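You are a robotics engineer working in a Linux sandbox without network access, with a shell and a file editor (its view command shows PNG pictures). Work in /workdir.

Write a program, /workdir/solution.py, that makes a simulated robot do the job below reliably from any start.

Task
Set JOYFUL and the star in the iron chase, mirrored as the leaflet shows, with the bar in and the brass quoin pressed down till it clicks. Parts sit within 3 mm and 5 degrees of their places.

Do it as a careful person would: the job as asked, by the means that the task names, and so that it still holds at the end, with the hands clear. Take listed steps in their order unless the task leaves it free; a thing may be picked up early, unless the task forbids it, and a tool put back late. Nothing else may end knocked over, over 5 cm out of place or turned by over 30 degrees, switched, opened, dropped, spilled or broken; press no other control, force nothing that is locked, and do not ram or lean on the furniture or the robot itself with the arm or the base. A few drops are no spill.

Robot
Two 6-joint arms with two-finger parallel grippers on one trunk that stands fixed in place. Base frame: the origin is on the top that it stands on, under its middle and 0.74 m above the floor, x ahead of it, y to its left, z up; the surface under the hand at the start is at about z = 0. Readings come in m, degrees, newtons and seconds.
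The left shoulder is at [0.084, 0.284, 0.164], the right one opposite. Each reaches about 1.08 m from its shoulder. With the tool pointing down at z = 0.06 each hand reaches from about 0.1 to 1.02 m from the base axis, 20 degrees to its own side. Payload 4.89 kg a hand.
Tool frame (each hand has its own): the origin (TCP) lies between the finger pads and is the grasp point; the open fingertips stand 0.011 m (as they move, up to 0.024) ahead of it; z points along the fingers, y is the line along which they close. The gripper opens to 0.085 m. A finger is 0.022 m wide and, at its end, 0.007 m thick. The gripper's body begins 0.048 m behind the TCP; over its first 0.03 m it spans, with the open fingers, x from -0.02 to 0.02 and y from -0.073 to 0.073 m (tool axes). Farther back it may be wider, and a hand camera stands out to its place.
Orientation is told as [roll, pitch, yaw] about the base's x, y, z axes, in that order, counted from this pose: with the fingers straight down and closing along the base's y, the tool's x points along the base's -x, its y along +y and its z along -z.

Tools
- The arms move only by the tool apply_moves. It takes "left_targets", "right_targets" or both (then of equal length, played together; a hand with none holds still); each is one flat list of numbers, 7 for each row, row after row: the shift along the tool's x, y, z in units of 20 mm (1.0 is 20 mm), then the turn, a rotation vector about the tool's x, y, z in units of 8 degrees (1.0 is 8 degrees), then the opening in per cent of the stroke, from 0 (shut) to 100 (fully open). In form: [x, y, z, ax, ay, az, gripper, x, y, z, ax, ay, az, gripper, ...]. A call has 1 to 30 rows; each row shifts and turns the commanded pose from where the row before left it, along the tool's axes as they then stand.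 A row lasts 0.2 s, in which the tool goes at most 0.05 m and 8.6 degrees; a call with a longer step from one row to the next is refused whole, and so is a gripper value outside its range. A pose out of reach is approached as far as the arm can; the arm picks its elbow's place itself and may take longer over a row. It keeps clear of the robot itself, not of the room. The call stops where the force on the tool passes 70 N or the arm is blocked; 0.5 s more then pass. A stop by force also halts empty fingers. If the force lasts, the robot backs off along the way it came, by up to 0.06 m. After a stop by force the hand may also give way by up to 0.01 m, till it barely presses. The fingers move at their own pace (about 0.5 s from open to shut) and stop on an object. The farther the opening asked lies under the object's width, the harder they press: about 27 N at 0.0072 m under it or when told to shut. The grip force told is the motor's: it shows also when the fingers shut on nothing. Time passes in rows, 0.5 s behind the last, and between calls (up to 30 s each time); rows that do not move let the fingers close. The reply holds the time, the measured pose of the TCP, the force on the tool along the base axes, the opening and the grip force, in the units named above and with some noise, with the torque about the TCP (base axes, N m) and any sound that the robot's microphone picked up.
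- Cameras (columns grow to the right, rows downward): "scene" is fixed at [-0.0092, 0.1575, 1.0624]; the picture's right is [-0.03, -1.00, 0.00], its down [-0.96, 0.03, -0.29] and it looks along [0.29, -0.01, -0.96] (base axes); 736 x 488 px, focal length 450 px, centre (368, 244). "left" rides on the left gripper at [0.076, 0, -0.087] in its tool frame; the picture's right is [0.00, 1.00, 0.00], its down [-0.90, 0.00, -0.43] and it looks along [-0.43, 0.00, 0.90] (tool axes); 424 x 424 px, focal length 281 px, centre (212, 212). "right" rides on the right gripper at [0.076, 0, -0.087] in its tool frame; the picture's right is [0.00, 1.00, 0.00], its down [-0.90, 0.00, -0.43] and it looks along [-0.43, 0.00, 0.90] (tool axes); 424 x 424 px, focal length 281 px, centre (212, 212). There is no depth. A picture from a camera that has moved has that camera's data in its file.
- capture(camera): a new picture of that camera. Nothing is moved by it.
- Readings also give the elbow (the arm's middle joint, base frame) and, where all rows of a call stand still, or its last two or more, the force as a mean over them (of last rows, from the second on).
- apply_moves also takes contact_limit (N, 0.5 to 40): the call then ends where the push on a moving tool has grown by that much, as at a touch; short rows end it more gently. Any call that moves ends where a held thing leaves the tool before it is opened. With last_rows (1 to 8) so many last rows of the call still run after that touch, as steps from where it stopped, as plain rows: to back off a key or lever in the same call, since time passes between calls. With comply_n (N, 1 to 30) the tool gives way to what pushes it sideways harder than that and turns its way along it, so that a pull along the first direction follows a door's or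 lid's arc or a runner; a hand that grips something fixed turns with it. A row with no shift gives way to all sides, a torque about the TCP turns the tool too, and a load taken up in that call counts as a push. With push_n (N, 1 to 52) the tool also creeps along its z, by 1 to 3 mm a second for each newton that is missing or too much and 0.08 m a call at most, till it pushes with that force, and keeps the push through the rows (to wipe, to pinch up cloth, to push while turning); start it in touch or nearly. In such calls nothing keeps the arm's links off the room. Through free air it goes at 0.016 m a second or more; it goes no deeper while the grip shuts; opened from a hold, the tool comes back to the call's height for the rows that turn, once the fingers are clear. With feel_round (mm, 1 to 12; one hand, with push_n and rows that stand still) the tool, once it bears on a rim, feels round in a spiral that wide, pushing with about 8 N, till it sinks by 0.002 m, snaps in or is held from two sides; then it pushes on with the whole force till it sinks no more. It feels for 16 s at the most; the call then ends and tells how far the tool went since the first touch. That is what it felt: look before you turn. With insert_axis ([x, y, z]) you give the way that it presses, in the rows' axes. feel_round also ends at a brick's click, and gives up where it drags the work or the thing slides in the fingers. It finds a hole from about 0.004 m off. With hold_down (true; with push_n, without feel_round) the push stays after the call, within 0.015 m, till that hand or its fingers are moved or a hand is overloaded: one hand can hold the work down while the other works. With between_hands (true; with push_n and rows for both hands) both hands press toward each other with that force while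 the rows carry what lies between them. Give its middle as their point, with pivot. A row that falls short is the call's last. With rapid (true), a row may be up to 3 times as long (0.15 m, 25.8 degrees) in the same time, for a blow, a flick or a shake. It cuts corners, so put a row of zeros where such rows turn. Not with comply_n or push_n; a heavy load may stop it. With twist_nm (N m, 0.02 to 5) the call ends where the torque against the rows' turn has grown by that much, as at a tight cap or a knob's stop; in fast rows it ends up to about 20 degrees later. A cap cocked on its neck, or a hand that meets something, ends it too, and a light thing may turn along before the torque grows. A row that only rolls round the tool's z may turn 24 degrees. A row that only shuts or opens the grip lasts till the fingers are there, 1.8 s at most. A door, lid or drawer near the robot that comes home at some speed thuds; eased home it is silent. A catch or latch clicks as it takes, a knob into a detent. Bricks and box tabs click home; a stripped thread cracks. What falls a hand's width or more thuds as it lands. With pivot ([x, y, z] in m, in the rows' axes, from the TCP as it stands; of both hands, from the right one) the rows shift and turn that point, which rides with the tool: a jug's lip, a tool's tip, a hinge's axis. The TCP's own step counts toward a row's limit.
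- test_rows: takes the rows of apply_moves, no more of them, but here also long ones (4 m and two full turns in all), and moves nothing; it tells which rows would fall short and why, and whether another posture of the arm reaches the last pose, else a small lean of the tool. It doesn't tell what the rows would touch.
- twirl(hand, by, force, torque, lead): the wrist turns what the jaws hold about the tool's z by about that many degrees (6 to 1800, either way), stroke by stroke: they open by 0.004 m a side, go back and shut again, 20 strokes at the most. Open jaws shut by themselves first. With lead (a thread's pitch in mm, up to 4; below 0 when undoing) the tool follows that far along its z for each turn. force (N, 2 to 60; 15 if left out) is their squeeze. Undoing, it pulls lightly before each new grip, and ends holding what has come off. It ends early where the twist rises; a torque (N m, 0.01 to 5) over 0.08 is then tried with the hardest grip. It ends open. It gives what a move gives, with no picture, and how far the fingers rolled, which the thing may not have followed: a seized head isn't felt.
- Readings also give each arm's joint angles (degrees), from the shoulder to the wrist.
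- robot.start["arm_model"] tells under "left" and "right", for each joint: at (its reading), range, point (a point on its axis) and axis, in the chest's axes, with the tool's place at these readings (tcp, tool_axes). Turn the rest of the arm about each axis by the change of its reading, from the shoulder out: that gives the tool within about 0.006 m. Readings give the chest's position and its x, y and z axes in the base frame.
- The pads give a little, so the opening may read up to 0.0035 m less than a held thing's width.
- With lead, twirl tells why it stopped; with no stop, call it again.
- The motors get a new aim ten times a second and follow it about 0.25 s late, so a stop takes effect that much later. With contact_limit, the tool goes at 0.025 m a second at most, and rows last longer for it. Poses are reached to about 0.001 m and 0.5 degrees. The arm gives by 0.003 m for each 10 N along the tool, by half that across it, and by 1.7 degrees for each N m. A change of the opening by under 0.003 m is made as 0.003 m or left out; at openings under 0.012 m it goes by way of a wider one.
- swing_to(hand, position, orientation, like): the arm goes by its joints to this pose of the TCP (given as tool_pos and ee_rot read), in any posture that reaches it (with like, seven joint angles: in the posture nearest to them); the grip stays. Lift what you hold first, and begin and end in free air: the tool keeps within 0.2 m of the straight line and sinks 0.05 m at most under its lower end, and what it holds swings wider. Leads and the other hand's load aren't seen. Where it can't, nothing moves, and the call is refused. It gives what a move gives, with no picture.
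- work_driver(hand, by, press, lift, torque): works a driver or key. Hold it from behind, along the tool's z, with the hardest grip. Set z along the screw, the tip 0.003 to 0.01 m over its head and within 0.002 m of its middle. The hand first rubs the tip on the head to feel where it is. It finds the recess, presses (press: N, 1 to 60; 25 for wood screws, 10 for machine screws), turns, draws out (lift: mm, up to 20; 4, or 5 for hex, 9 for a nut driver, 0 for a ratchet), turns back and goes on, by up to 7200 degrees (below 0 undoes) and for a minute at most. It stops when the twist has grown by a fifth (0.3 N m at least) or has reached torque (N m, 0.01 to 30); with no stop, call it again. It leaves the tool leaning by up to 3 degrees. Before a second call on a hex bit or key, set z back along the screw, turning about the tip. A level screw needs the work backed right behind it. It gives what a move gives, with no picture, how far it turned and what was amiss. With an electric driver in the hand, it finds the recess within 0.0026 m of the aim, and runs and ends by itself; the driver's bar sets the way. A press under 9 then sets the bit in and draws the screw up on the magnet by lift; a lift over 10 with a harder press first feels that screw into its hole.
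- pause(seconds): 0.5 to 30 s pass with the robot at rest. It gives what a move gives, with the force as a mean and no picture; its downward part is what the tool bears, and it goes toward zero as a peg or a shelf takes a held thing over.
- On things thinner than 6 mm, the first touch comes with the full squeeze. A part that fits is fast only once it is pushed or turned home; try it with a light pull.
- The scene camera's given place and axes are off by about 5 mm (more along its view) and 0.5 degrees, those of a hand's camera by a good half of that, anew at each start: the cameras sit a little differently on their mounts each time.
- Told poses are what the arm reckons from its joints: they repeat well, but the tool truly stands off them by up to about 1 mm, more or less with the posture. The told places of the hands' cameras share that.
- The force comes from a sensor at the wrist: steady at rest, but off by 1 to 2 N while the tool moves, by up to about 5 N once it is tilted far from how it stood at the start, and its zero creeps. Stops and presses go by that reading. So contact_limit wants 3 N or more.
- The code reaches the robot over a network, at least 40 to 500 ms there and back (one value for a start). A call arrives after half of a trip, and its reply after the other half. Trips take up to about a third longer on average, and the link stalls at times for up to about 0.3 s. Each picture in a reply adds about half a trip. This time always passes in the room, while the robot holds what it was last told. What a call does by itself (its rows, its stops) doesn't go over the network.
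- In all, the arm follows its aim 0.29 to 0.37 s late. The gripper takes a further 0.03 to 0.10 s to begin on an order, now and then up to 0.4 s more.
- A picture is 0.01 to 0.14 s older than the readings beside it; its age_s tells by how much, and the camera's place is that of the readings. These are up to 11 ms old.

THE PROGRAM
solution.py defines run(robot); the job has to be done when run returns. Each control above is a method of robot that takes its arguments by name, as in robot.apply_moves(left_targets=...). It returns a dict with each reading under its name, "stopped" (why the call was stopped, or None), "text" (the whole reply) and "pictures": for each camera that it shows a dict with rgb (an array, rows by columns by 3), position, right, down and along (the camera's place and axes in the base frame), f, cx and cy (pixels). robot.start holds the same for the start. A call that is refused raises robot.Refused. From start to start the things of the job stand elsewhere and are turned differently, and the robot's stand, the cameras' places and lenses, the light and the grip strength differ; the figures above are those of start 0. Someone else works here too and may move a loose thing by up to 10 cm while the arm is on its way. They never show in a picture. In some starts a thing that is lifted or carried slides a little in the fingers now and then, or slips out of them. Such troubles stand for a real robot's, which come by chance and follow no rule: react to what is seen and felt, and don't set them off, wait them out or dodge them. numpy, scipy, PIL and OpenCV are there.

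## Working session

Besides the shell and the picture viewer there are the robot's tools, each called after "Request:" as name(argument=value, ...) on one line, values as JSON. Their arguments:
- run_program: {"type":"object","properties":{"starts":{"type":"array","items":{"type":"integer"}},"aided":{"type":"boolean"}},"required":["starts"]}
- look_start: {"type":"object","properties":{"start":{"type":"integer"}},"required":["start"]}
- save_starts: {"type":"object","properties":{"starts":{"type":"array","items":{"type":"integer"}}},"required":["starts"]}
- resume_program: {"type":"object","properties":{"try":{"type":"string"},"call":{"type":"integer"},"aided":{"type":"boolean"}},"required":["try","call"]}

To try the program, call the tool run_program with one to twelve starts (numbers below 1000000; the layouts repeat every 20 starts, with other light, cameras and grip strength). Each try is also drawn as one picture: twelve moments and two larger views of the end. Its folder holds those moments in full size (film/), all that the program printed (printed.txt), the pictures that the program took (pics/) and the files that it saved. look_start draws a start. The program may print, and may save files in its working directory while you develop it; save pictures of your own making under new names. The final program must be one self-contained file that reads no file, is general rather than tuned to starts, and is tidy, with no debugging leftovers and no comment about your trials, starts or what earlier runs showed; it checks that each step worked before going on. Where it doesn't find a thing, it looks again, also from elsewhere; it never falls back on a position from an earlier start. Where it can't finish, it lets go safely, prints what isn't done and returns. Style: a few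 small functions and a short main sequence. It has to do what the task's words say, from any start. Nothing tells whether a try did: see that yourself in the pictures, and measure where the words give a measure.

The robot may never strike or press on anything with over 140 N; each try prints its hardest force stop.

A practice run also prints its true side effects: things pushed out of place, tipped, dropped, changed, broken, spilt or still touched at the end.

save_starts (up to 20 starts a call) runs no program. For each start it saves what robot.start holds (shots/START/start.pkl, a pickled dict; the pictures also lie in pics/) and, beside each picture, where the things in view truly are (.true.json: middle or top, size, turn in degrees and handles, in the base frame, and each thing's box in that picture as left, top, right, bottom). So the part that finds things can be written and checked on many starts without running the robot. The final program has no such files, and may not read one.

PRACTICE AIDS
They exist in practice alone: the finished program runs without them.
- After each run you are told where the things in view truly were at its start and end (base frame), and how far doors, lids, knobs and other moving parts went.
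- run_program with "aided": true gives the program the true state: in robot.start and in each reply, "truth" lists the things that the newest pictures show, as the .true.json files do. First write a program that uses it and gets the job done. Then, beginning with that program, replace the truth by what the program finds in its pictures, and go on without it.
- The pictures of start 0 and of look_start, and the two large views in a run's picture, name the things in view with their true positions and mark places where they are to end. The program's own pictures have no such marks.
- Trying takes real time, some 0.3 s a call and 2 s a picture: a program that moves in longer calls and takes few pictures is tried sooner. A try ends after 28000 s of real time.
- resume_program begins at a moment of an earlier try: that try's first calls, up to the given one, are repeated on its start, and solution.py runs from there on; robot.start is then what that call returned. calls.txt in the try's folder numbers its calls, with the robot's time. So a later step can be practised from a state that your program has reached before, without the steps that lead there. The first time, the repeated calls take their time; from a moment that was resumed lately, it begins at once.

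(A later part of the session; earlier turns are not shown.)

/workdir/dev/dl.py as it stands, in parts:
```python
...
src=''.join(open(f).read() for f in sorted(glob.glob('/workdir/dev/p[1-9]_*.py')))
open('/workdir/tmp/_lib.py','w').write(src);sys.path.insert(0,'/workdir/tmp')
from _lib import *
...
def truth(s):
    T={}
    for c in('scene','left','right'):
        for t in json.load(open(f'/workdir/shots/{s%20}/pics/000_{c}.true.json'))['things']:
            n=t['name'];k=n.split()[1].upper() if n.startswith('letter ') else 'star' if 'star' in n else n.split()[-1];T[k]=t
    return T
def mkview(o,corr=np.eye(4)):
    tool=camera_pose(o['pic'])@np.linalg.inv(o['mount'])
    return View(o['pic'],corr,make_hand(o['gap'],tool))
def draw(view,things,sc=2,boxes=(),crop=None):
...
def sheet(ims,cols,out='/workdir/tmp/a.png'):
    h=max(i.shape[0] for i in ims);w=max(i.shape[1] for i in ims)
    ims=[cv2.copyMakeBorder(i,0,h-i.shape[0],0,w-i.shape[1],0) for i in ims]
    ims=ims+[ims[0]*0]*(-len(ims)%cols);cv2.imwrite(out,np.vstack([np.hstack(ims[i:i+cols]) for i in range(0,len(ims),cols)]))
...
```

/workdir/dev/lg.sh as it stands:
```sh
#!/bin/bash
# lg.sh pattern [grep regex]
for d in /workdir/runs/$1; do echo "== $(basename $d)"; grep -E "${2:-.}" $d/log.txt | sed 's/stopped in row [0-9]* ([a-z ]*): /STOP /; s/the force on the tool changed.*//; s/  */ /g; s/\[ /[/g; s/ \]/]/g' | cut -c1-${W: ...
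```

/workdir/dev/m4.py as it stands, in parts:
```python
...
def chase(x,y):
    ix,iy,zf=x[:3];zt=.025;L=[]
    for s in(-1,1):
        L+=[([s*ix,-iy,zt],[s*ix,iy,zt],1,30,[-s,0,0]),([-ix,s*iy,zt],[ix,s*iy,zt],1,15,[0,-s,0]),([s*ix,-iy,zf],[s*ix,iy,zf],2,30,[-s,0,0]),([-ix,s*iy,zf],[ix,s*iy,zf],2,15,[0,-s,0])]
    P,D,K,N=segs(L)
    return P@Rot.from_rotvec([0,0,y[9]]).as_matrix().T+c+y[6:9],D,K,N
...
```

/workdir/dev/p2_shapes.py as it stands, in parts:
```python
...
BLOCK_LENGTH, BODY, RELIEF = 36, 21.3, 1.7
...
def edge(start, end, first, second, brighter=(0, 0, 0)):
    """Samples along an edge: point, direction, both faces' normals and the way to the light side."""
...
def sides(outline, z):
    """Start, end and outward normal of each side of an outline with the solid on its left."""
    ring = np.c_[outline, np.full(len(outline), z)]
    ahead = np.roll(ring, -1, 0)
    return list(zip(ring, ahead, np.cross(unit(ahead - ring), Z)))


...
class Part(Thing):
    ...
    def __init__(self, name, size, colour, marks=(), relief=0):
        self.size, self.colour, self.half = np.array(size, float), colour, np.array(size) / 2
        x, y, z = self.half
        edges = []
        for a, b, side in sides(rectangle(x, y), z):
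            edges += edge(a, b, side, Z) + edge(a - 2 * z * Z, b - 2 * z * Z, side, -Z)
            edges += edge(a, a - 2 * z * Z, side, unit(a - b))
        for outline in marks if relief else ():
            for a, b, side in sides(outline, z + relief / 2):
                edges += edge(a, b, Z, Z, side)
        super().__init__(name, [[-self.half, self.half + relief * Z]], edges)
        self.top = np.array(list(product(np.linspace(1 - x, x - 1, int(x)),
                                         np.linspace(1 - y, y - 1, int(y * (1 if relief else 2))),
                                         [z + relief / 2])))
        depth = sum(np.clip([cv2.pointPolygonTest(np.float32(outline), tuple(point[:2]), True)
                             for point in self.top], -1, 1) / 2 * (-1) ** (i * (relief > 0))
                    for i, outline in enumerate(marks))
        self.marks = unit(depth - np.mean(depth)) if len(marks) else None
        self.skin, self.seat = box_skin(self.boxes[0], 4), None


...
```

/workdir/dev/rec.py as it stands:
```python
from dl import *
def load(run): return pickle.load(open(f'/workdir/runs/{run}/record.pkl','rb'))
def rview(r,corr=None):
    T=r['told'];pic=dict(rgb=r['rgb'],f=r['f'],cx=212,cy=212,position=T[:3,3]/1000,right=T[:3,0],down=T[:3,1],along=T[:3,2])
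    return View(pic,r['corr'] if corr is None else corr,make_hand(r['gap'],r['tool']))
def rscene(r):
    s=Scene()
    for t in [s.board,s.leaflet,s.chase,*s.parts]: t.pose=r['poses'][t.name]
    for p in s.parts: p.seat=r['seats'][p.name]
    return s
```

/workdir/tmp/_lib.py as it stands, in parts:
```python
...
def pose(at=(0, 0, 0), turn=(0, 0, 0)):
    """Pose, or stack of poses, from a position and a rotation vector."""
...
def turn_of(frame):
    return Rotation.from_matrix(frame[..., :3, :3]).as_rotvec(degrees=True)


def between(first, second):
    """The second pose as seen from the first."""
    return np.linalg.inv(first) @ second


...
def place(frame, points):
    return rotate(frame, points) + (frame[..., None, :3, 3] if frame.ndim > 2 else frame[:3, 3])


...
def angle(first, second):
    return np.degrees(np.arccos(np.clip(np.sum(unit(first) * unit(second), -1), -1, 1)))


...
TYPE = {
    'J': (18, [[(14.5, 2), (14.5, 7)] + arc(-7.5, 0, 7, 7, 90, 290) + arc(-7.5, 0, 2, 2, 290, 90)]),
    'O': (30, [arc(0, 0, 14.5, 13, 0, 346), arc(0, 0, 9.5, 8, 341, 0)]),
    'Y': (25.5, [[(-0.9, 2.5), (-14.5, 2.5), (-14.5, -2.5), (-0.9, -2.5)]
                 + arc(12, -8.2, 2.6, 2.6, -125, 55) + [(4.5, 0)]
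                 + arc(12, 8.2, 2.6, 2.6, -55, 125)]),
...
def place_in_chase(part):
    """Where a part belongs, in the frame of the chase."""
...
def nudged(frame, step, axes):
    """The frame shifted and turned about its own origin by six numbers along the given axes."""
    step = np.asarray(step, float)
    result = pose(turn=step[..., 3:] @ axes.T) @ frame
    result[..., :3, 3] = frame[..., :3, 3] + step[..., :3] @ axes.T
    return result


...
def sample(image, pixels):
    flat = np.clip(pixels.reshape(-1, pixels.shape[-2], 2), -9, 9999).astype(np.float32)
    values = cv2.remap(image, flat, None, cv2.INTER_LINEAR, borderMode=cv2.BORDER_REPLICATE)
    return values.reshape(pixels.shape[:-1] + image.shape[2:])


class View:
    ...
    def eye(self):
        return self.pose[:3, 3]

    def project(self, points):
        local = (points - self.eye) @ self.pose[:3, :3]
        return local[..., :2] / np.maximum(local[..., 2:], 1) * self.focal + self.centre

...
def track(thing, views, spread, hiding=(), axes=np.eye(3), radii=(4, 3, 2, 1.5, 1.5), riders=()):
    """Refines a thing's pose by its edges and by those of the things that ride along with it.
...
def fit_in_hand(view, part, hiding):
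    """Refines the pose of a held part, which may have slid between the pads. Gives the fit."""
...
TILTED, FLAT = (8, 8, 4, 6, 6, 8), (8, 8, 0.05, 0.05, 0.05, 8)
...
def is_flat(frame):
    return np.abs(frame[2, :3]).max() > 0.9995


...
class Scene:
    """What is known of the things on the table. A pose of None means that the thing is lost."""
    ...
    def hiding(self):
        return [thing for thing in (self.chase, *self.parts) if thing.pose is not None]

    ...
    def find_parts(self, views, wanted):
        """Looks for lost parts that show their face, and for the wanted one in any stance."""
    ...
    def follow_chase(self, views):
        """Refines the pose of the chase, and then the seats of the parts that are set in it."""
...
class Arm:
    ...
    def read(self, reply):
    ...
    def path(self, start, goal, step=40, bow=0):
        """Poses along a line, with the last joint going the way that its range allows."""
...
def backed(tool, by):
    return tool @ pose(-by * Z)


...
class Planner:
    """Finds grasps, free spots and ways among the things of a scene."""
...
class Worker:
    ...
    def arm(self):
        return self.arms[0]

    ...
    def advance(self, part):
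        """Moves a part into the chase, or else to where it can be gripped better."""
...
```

```bash
cd /workdir && cat > dev/sim.py <<'EOF'
from rec import *
BRD={1:(265,-125),2:(315,-25),4:(315,-175)}
class FakeRobot:
    Refused=RuntimeError
    def __init__(s,n): s.start=pickle.load(open(f'/workdir/shots/{n%20}/start.pkl','rb'))
    def test_rows(s,**k): return {'text':''}
def tscene(n):
    T=truth(n);S=Scene();b=np.array(T['board']['centre'][:2])*1e3 if 'board' in T else np.array(BRD[n%20],float)
    S.board.pose=pose((*b,8));S.chase.pose=pose((b[0]-50,b[1],13))
    L=T['leaflet'];S.leaflet.pose=pose((*np.array(L['centre'][:2])*1e3,0),(L['yaw']+90)*Z)@pose((-95,0,0),26*Y)
    for p in S.parts:
        t=T.get(p.name)
        if not t or t['tilt']==90:continue
        c=np.array(t['centre'])*1e3-(0,0,0.85*(p.name in TYPE));f=pose(c,(t['yaw']+90)*Z)
        if t['tilt']:
            d=c[:2]-b;o=np.abs(d)-(120,260);out=np.sign(d)*(o>o.max()-1e-6)
            f=nudged(f,np.r_[0,0,0,np.cross(Z,[*out,0])*t['tilt']],np.eye(3))
        else:f[2,3]=p.half[2]+t['foot_top_z'][0]*1e3
        p.pose=f
    if n%20 in(10,11):
        C=pickle.load(open('/workdir/tmp/C.pkl','rb'));s=n%20+20;cache=f'/workdir/tmp/side{s}.pkl'
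        p=S.parts[0 if s==30 else 3]
        try:p.pose=pickle.load(open(cache,'rb'))
        except IOError:
            sv=[o for o in pickle.load(open(f'/workdir/runs/009_start{s}/views.pkl','rb')) if o['tag']=='survey']
            S.find_parts([mkview(o,C[s,o['side']]) for o in sv],[p]);pickle.dump(p.pose,open(cache,'wb'))
    return S
class Dry(Worker):
    def __init__(s,n,S=None):
        super().__init__(FakeRobot(n));s.scene=S or tscene(n);s.planner=Planner(s.scene);s.out=[]
        for a in s.arms:a.aim=a.tool=a.parking;a.measured=True
    def use(s,arm):
        if arm is not s.arm:s.arm.aim=s.arm.parking;s.arms.reverse()
    def pick(s,part,tr):
        tool=part.pose@np.linalg.inv(tr.grasp.hold);end=tr.goal@np.linalg.inv(tr.grasp.hold)
        s.held=part;s.arm.aim=backed(end,45)
        s.out.append('%s:%s%d/%d,w%d+%d'%(part.name,s.arm.side[0],angle(tool[:3,2],-Z),angle(end[:3,2],-Z),tr.grasp.width,tr.opening-tr.grasp.width))
    def insert(s,target):
        s.held.seat=place_in_chase(s.held);s.held.pose=s.scene.chase.pose@s.held.seat;s.held=None
    def lay(s,goal):
        s.held.pose=goal;s.held=None;s.out[-1]+='>stage'
if __name__=='__main__':
  for n in map(int,sys.argv[1:]) if len(sys.argv)>1 else range(19):
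    w=Dry(n);t0=time.time()
    for p in w.scene.parts:
        if p.pose is None:p.seat=place_in_chase(p);p.pose=w.scene.chase.pose@p.seat;continue
        for _ in range(4):
            if p.seat is None:
                try:w.advance(p)
                except Trouble as e:w.out.append(p.name+':FAIL');break
        if p.seat is None:p.seat=place_in_chase(p);p.pose=w.scene.chase.pose@p.seat
    print(n,*w.out,'t%.0f'%(time.time()-t0),flush=True)
EOF
export OMP_NUM_THREADS=1; python dev/sim.py 10 >/dev/null; (python dev/sim.py 0 1 2 3 4 5 6 7 8 > tmp/o1 2>&1 &  python dev/sim.py 9 10 11 12 13 14 15 16 17 18 > tmp/o2 2>&1; wait); cat tmp/o1 tmp/o2
```

```text
0 J:r0/0,w18+14 O:r20/0,w36+14 Y:l30/15,w36+14 F:l0/0,w36+14 U:l0/0,w36+14 L:l0/0,w36+14 star:l0/0,w36+14 bar:l15/23,w14+14 quoin:l0/0,w50+14 t9
1 J:r0/0,w36+14 O:r15/15,w36+14 Y:l17/15,w36+14 F:l0/0,w36+14 U:l12/30,w28+14>stage U:l0/0,w36+14 L:l0/0,w36+14 star:l0/0,w36+10 bar:r0/18,w14+14 quoin:r0/0,w50+14 t20
2 J:r0/0,w36+14 O:r24/15,w36+14 Y:r0/0,w36+14 F:r0/0,w36+14 U:r16/0,w36+14 L:r0/0,w36+14 star:r0/0,w36+14 bar:r0/18,w14+14 quoin:r0/0,w50+14 t6
3 J:r0/0,w36+14 O:r0/0,w36+14 Y:r0/0,w36+14 F:r0/0,w36+14 U:r0/0,w36+14 L:r0/0,w36+14 star:r0/0,w36+14 bar:FAIL quoin:r0/0,w50+14 t14
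4 J:r0/0,w36+14 Y:r0/0,w36+14 F:r0/0,w36+7 L:r0/0,w36+14 star:r0/0,w36+14 bar:r0/18,w14+14 quoin:r0/0,w50+14 t4
5 J:r0/0,w36+14 O:r15/15,w36+14 Y:r0/0,w36+14 F:r0/0,w36+14 U:r0/0,w36+14 L:r0/0,w36+14 star:r0/0,w36+10 bar:r0/18,w14+14 quoin:r0/0,w50+14 t5
6 J:r0/0,w18+14 O:r15/15,w30+14>stage O:r0/0,w36+14 Y:r0/0,w36+14 F:r20/0,w36+14 U:l0/0,w36+14 L:l0/0,w36+14 star:l0/0,w36+14 bar:r15/23,w14+14 quoin:r0/0,w50+14 t19
7 J:r0/0,w36+14 O:r15/0,w36+14 Y:r0/0,w36+14 F:r0/0,w36+14 U:l0/0,w36+14 L:l0/0,w36+14 star:l0/0,w36+14 bar:l0/18,w14+14 quoin:l0/0,w50+14 t9
8 J:r0/0,w36+14 O:r0/0,w36+14 Y:r0/0,w36+14 F:r0/0,w36+14 U:l25/15,w36+14 L:l0/0,w36+7 star:l0/0,w36+14 bar:l0/18,w14+14 quoin:l0/0,w50+14 t10
Traceback (most recent call last):
  File "/workdir/dev/sim.py", line 1, in <module>
    from rec import *
  File "/workdir/dev/rec.py", line 1, in <module>
    from dl import *
  File "/workdir/dev/dl.py", line 6, in <module>
    np.set_printoptions(suppress=True,linewidth=200,precision=2)
    ^^
NameError: name 'np' is not defined
```

```bash
cd /workdir && python - <<'EOF'
p='dev/dl.py';s=open(p).read()
s=s.replace("open('/workdir/tmp/_lib.py','w').write(src);sys.path.insert(0,'/workdir/tmp')","import os\nif open('/workdir/tmp/_lib.py').read()!=src:\n    open(f'/workdir/tmp/_lib{os.getpid()}','w').write(src);os.replace(f'/workdir/tmp/_lib{os.getpid()}','/workdir/tmp/_lib.py')\nsys.path.insert(0,'/workdir/tmp')")
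open(p,'w').write(s)
EOF
export OMP_NUM_THREADS=1; (python dev/sim.py 9 10 11 12 13 > tmp/o1 2>&1 &  python dev/sim.py 14 15 16 17 18 > tmp/o2 2>&1; wait); cat tmp/o1 tmp/o2
```

```text
9 J:r0/0,w36+14 O:r0/0,w36+14 Y:r0/0,w36+14 F:r0/0,w36+14 U:r0/0,w36+14 L:r11/15,w36+14 star:r0/0,w36+14 bar:r0/18,w14+14 quoin:r0/0,w50+14 t6
10 J:r0/0,w36+14>stage J:r45/45,w36+14>stage J:r0/0,w36+14 O:r15/15,w36+14 Y:r0/0,w36+14 F:r0/0,w36+14 U:r0/0,w36+14 L:r0/0,w36+14 star:r0/0,w36+14 bar:r0/18,w14+14 quoin:r0/0,w50+14 t11
11 J:r0/0,w36+14 O:r0/0,w36+14 Y:r0/0,w36+14 F:r29/60,w36+14>stage F:r30/60,w36+14>stage F:l0/0,w36+14 U:l0/0,w36+14 L:l0/0,w36+14 star:l0/0,w36+14 bar:l0/18,w14+14 quoin:l0/0,w50+14 t17
12 J:r0/0,w36+14 O:r30/30,w36+14 Y:r0/0,w36+14 F:r0/0,w36+14 U:r0/0,w36+14 L:r0/0,w36+14 star:r0/0,w36+14 bar:r0/18,w14+14 quoin:r0/0,w50+14 t5
13 J:r0/0,w36+14 O:r11/15,w36+14 Y:r0/0,w36+10 F:r0/0,w36+14 U:r0/0,w36+14 L:r0/0,w36+14 star:r0/0,w36+14 bar:r0/18,w14+14 quoin:r0/0,w50+14 t6
14 J:r0/0,w36+14 O:r15/15,w36+14 Y:r12/15,w36+14 F:r0/0,w36+14 U:r0/0,w36+14 L:r0/0,w36+14 star:r0/0,w36+14 bar:r0/18,w14+14 quoin:r0/0,w50+14 t7
15 J:r0/0,w18+14 O:r15/15,w36+14 Y:r0/0,w36+14 F:r0/0,w36+14 U:r24/0,w36+14 L:r0/0,w36+14 star:r0/0,w36+14 bar:r0/18,w14+14 quoin:r0/0,w50+14 t5
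16 J:r0/0,w36+14 O:r0/0,w36+14 Y:r0/0,w36+14 F:r0/0,w36+14 U:r15/15,w36+14 L:r0/0,w36+14 star:r0/0,w36+14 bar:r0/18,w14+14 quoin:r0/0,w50+14 t6
17 J:r0/0,w36+14 O:r0/0,w36+14 Y:r0/0,w36+14 F:r0/0,w36+10 U:r0/0,w36+14 L:r0/0,w36+14 star:r0/0,w36+14 bar:r0/18,w14+14 quoin:r0/0,w50+14 t5
18 J:r0/0,w36+14 O:r19/15,w36+14 Y:l0/0,w36+14 F:l0/0,w36+14 U:l17/0,w36+14 L:l0/0,w36+14 star:l0/0,w36+7 bar:l15/23,w14+14 quoin:l0/0,w50+14 t12
```

```bash
cd /workdir && cat > dev/t8.py <<'EOF'
from rec import *
R=load(sys.argv[1])
for i,r in enumerate(R):
    s=rscene(r);v=rview(r)
    seated=[p for p in s.parts if p.seat is not None]
    if not seated or r['tag'] not in('look_down','insert'):continue
    out=[]
    track(s.chase,[v],(1.5,1.5,.01,.01,.01,1),s.hiding(),radii=(4,3,2,1.5))
    for p in seated:
        p.pose=s.chase.pose@p.seat
    for p in seated:
        f,c=track(p,[v],(2,2,.01,.01,.01,1),s.hiding(),radii=(3,2,1.5))
        d=(between(s.chase.pose,p.pose)-place_in_chase(p))[:3,3]
        if c>25:out.append('%s %.1f,%.1f'%(p.name,d[0],d[1]))
    print(i,r['tag'],place(np.linalg.inv(s.chase.pose),v.eye).round(),s.chase.pose[:2,3],*out,sep=' | ')
EOF
export OMP_NUM_THREADS=1; python dev/t8.py 014_start3
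```

```text
19 | insert | [ 19.   8. 174.] | [216.12 -74.69] | J 0.0,0.0
23 | insert | [ 19.  46. 171.] | [215.8  -75.01] | J -0.0,-0.6 | O 0.2,0.7
27 | insert | [ 19.  53. 178.] | [215.77 -74.9 ] | J -0.0,-0.7 | O 0.2,0.8 | Y 0.4,1.1
29 | look_down | [ 112. -171.  380.] | [216.2  -74.48] | J 0.1,-0.1 | O 0.1,0.2 | Y 0.1,0.3 | F -0.0,2.3
30 | look_down | [112.   0. 380.] | [216.44 -74.88] | J 0.3,0.1 | O 0.1,0.5 | Y 0.1,0.8 | F -0.1,2.5
31 | look_down | [113. 171. 379.] | [216.31 -74.95] | J -0.3,-0.2 | O -0.2,0.6 | Y -0.2,0.3 | F -0.2,2.0
35 | insert | [ 19.  75. 181.] | [216.06 -75.08] | J -0.0,-0.1 | O 0.1,0.6 | Y 0.1,0.9 | F 0.1,1.3
39 | insert | [ 18.  20. 183.] | [215.34 -75.54] | O -0.0,1.0 | Y 0.1,0.8 | F 0.2,0.5 | U 0.2,0.3
43 | insert | [ 19.  -2. 172.] | [215.78 -75.52] | F 0.2,1.8 | U 0.1,0.3 | L 0.2,0.7
44 | look_down | [  63. -169.  380.] | [216.41 -74.97] | J 0.4,0.2 | O 0.1,0.6 | Y -0.1,0.8 | F -0.0,1.1 | U -0.1,1.0 | L -0.0,1.3 | star -0.3,1.3
45 | look_down | [ 63.   1. 379.] | [216.22 -74.97] | J 0.0,-0.0 | O -0.0,0.3 | Y -0.0,0.5 | F -0.0,0.6 | U 0.3,0.5 | L 0.1,0.6 | star 0.2,0.8
46 | look_down | [ 63. 172. 379.] | [216.33 -75.34] | J -0.1,-0.1 | O -0.1,0.4 | Y -0.3,0.5 | F -0.1,1.2 | U -0.0,0.3 | L -0.0,0.9 | star 0.1,0.5
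47 | look_down | [ 164. -169.  380.] | [216.35 -74.55] | J -0.1,-0.1 | O -0.1,0.2 | Y -0.1,0.5 | F -0.0,0.6 | U 0.2,0.0 | L -0.0,0.4 | star -0.1,1.0
48 | look_down | [164.   1. 380.] | [216.38 -75.05] | J 0.2,0.2 | O 0.1,0.6 | Y -0.0,0.7 | F 0.1,0.8 | U 0.1,0.7 | L -0.1,0.7 | star -0.2,0.8
49 | look_down | [164. 172. 379.] | [216.12 -75.23] | J -0.2,-0.0 | O -0.1,0.8 | Y -0.1,0.7 | F -0.1,1.1 | U 0.2,0.5 | L 0.2,0.6 | star 0.1,0.9
50 | look_down | [ 113. -170.  380.] | [216.29 -74.65] | J -0.1,0.1 | O -0.1,0.2 | Y -0.2,0.5 | F -0.1,0.9 | U 0.2,0.2 | L 0.2,0.2 | star 0.1,1.0
51 | look_down | [114.   1. 380.] | [216.04 -75.32] | J 0.3,0.1 | O 0.2,0.5 | Y 0.1,0.7 | F 0.1,0.7 | U 0.2,0.7 | L 0.2,0.8 | star 0.0,1.1
52 | look_down | [113. 171. 380.] | [216.18 -75.06] | J 0.2,-0.2 | O 0.2,0.6 | Y 0.1,0.5 | F 0.0,1.2 | U 0.2,0.4 | L 0.2,0.8 | star 0.2,0.6
53 | look_down | [  63. -169.  381.] | [216.61 -74.6 ] | J 0.4,-0.0 | O 0.0,0.3 | Y -0.2,0.7 | F -0.1,0.6 | U -0.1,0.9 | L -0.0,0.5 | star -0.4,1.1
54 | look_down | [ 63.   1. 380.] | [216.34 -75.12] | J 0.1,0.0 | O -0.1,0.3 | Y -0.2,0.6 | F -0.1,0.4 | U 0.1,0.5 | L -0.2,0.7 | star -0.1,0.9
55 | look_down | [ 64. 171. 380.] | [216.25 -75.18] | J -0.4,-0.2 | O -0.3,0.4 | Y -0.4,0.3 | F -0.2,0.8 | U 0.0,0.2 | L -0.1,0.5 | star 0.2,0.7
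```

```bash
cd /workdir && cat > dev/ih.py <<'EOF'
from rec import *
R=load(sys.argv[1]);ims=[]
for i in map(int,sys.argv[2:]):
    r=R[i];s=rscene(r);v=rview(r);p=[p for p in s.parts if p.name==r['held']][0]
    p.pose=r['tool']@r['hold'];s.follow_chase([v]);start=p.pose
    c=v.project(p.pose[:3,3]);x,y=np.int32(423-c)*4
    crop=lambda im:im[max(y-220,0):y+220,max(x-260,0):x+260]
    ims.append(crop(draw(v,[],sc=4)));ims.append(crop(draw(v,[p],sc=4)))
    f=fit_in_hand(v,p,s.hiding());ims.append(crop(draw(v,[p],sc=4)))
    print(i,p.name,'%.2f'%f,(between(r['tool'],p.pose)-r['hold'])[:3,3],turn_of(between(r['tool'],p.pose)@np.linalg.inv(r['hold'])))
sheet(ims,3)
EOF
export OMP_NUM_THREADS=1; python dev/ih.py 014_start3 25 26 33 34; dev/lg.sh 014_start3 'fits' | head -16
```

```text
25 F 0.58 [-0.39  0.01 -0.  ] [-0.   -0.01  0.  ]
26 F 0.56 [ 1.04 -0.   -1.22] [-0.   -6.18 -0.  ]
33 U 0.50 [ 0.39  0.01 -1.17] [-0.   4.1  0. ]
34 U 0.51 [ 1.36 -0.    1.11] [ -0.   -10.71   0.  ]
== 014_start3
 63 fits [0.56 0.6 0.6 0.44 0.43 0.6 0.6 0.34 0.36 0.6 0.5 0.43 0.36 0.39 0.18 0.46 0.4 0.21 0.36] free [-1.36 -0.03 -0.7]
 66 fits [0.69 0.64] free [0.05 -0.02 -0.23]
 88 fits [0.49 0.54 0.54 0.48 0.47 0.46 0.54 0.47 0.47 0.53 0.43 0.46 0.12 0.52 0.31 0.46 0.27 0.19 0.33] free [0.48 0.01 -1.09]
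 92 fits [0.59 0.51 0.5 0.52 0.49 0.51 0.51 0.5 0.49 0.5 0.45 0.48 0.1 0.52 0.18 0.48 0.5 0.2 0.39] free [0.31 0. -0.65]
 115 fits [0.59 0.49 0.48 0.52 0.52 0.11 0.5 0.52 0.5 0.47 0.2 0.5 0.47 0.49 0.15 0.51 0.37 0.21 0.25] free [0.47 0. 1.39]
 119 fits [0.56 0.47 0.47 0.43 0.5 0.47 0.46 0.5 0.49 0.47 0.35 0.49 0.45 0.46 0.19 0.5 0.46 0.22 0.21] free [-0.14 -0. 0.79]
 141 fits [0.58 0.56 0.55 0.43 0.53 0.57 0.2 0.35 0.49 0.54 0.46 0.51 0.24 0.36 0.14 0.48 0.43 0.11 0.31] free [-0.09 0.01 -0.4]
 145 fits [0.48 0.51 0.56 0.51 0.43 0.49 0.22 0.31 0.38 0.52 0.46 0.38 0.35 0.29 0.26 0.41 0.4 0.17 0.31] free [0.35 0.01 -0.39]
 187 fits [0.49 0.44 0.43 0.48 0.42 0.5 0.43 0.42 0.35 0.43 0.33 0.34 0.31 0.37 0.21 0.41 0.34 0.2 0.33] free [0.43 0.01 0.28]
 191 fits [0.49 0.48 0.48 0.37 0.48 0.15 0.47 0.49 0.47 0.48 0.16 0.48 0.51 0.47 0.37 0.49 0.35 0.27 0.38] free [0.84 0. 1.11]
 215 fits [0.71 0.72] free [0.24 -0.02 -0.87]
 219 fits [0.66 0.62] free [0.09 -0.01 -0.34]
 239 fits [0.63 0.61 0.59 0.62 0.62 0.62 0.6 0.62 0.62 0.59 0.55 0.62 0.47 0.61 0.49 0.62 0.57 0.22 0.5] free [-0.07 -0.02 0.34]
 243 fits [0.66 0.62] free [0.38 -0.01 0.45]
```

View /workdir/tmp/a.png

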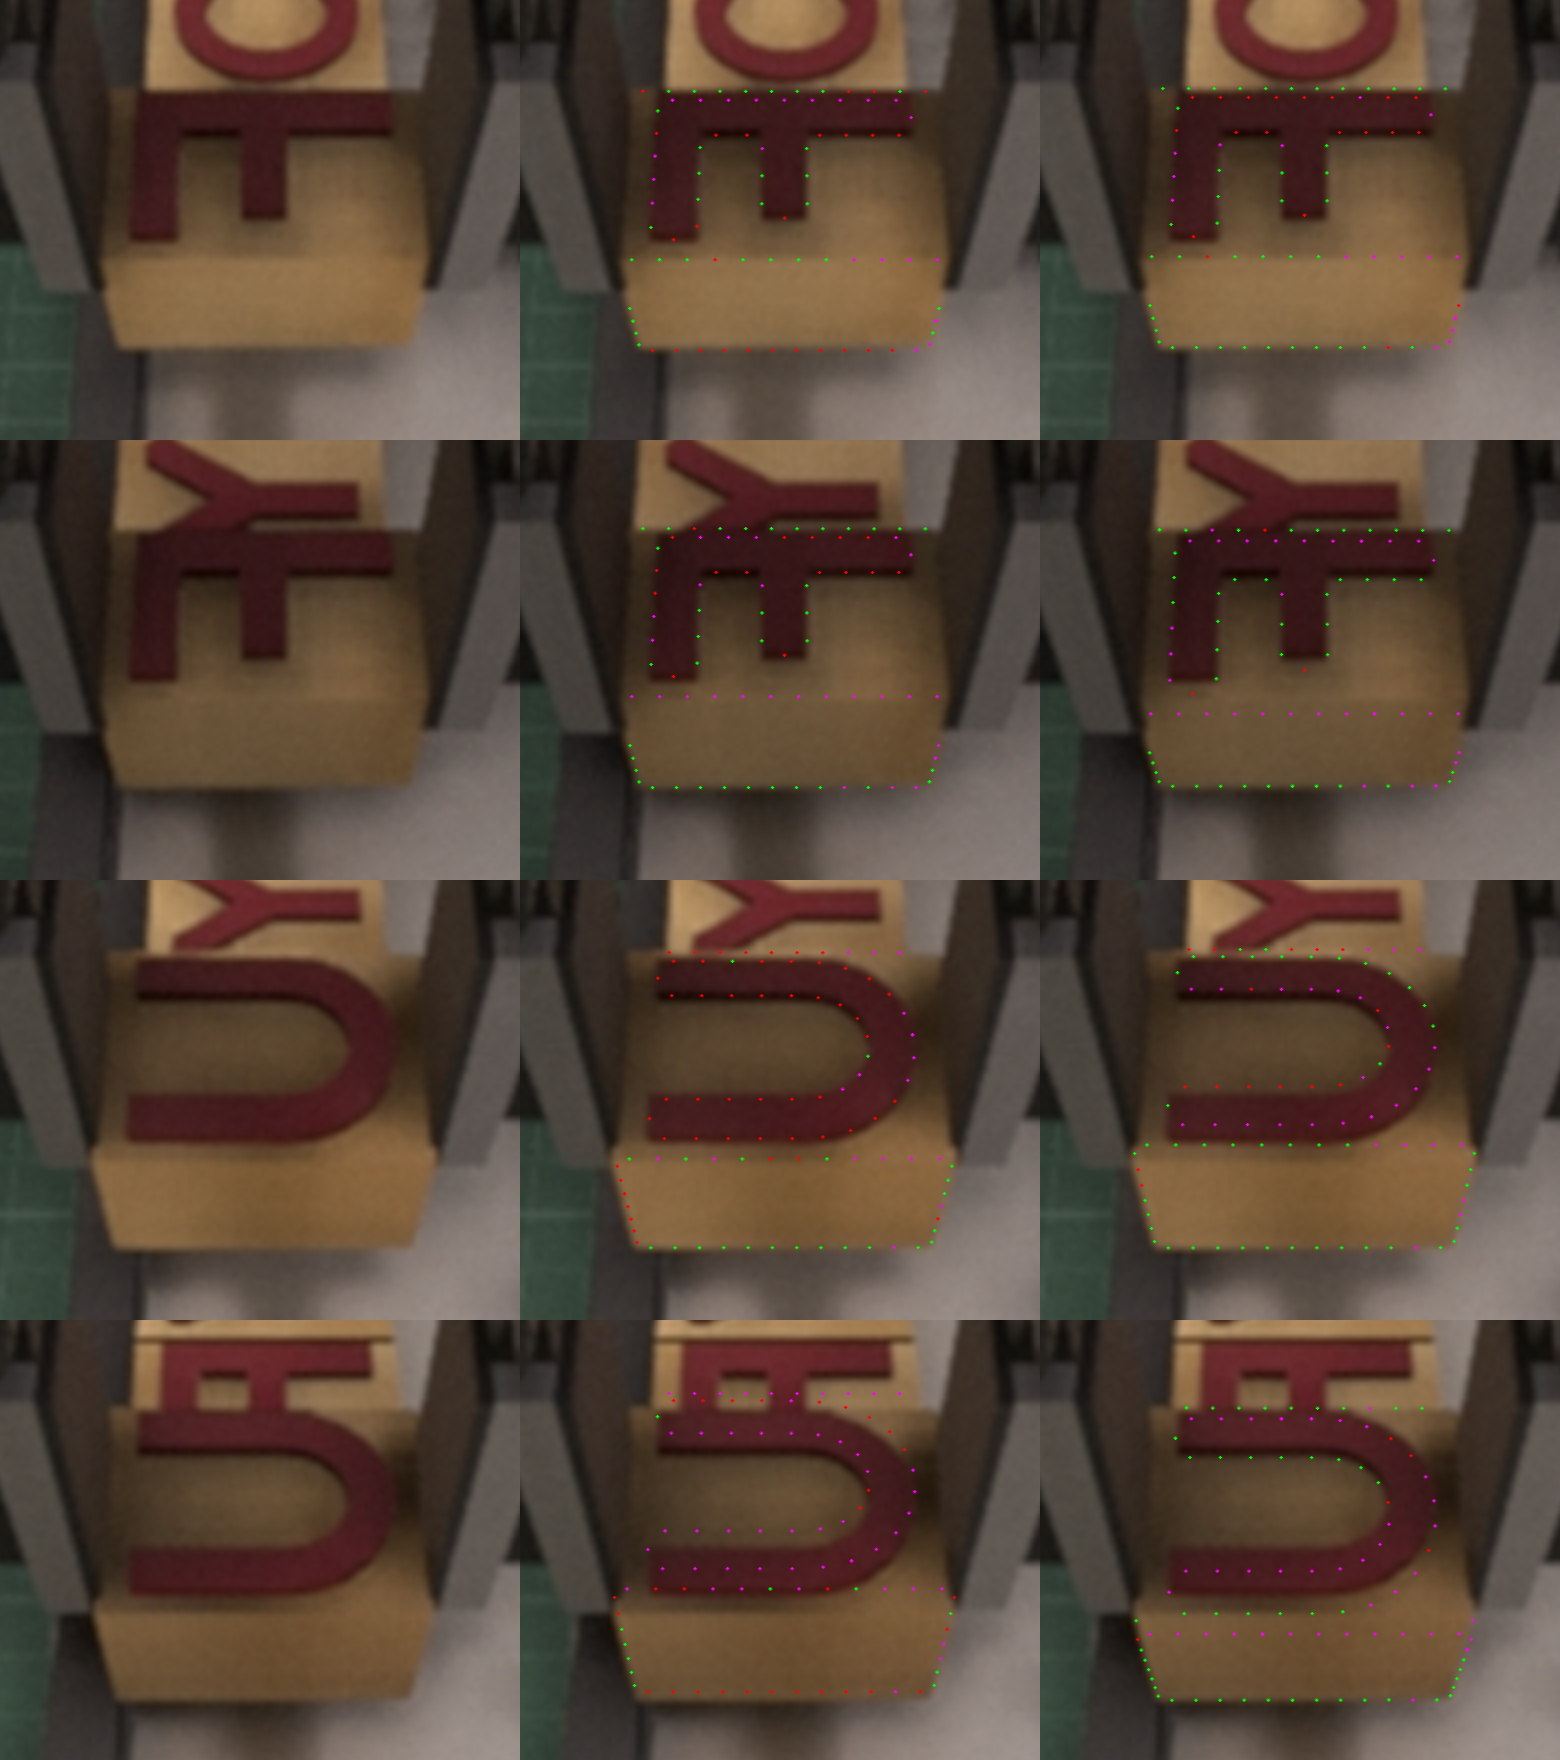

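```bash
cd /workdir && python - <<'EOF'
p='dev/p2_shapes.py';s=open(p).read()
s=s.replace("""            for a, b, side in sides(outline, z + relief / 2):
                edges += edge(a, b, Z, Z, side)
""","""            for a, b, side in sides(outline, z):
                edges += edge(a, b, side, side, side)
                edges += edge(a + relief * Z, b + relief * Z, -side, -side, side)
""")
open(p,'w').write(s)
EOF
ls runs/*/record.pkl
cat > dev/cal.py <<'EOF'
from rec import *
# rectified close views of each block top, with the model outline
ims=[]
for run in sys.argv[1:]:
  for i,r in enumerate(load(run)):
    if r['tag']!='pick':continue
    s=rscene(r);v=rview(r);tip=place(r['tool'],(0,0,72))
    p=min([p for p in s.parts if p.pose is not None and p.seat is None],key=lambda p:np.linalg.norm(p.pose[:3,3]-tip))
    if p.name not in TYPE:continue
    f,c=track(p,[v],(8,8,3,1,1,8) if is_flat(p.pose) else TILTED,s.hiding(),radii=(5,3,2,1.5,1.5))
    print(run,i,p.name,'%.2f'%f,c,p.pose[2,3].round(2),angle(p.pose[:3,2],Z).round(1))
    k=10;g=np.dstack(np.meshgrid(np.arange(-200,200)/k,np.arange(-200,200)/k,indexing='ij')+(np.full((400,400),p.half[2]+RELIEF),)) if 0 else None
    xs,ys=np.meshgrid(np.arange(-200,200)/k,np.arange(-200,200)/k,indexing='ij')
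    im=sample(v.rgb,v.project(place(p.pose,np.dstack([xs,ys,np.full_like(xs,p.half[2]+RELIEF)]))))[:,:,::-1]
    im=np.clip(im*200/np.percentile(im,95),0,255).astype('u1').copy()
    for o in TYPE[p.name][1]:cv2.polylines(im,[np.int32((np.array(o)[:,::-1]*k+200)*8)],True,(0,255,0),1,cv2.LINE_AA,3)
    e=place(np.linalg.inv(p.pose),v.eye);cv2.line(im,(200,200),tuple(np.int32(200+e[1::-1])),(255,0,0),1)
    ims.append((p.name,im))
sheet([im for _,im in sorted(ims,key=lambda t:t[0])][:16],4)
EOF
export OMP_NUM_THREADS=1; python dev/cal.py 013_start1 014_start3
```

```text
runs/014_start0/record.pkl
runs/014_start2/record.pkl
runs/014_start3/record.pkl
runs/014_start4/record.pklTraceback (most recent call last):
  File "/workdir/dev/cal.py", line 5, in <module>
    for i,r in enumerate(load(run)):
                         ~~~~^^^^^
  File "/workdir/dev/rec.py", line 2, in load
    def load(run): return pickle.load(open(f'/workdir/runs/{run}/record.pkl','rb'))
                                      ~~~~^^^^^^^^^^^^^^^^^^^^^^^^^^^^^^^^^^^^^^^^
FileNotFoundError: [Errno 2] No such file or directory: '/workdir/runs/013_start1/record.pkl'
```

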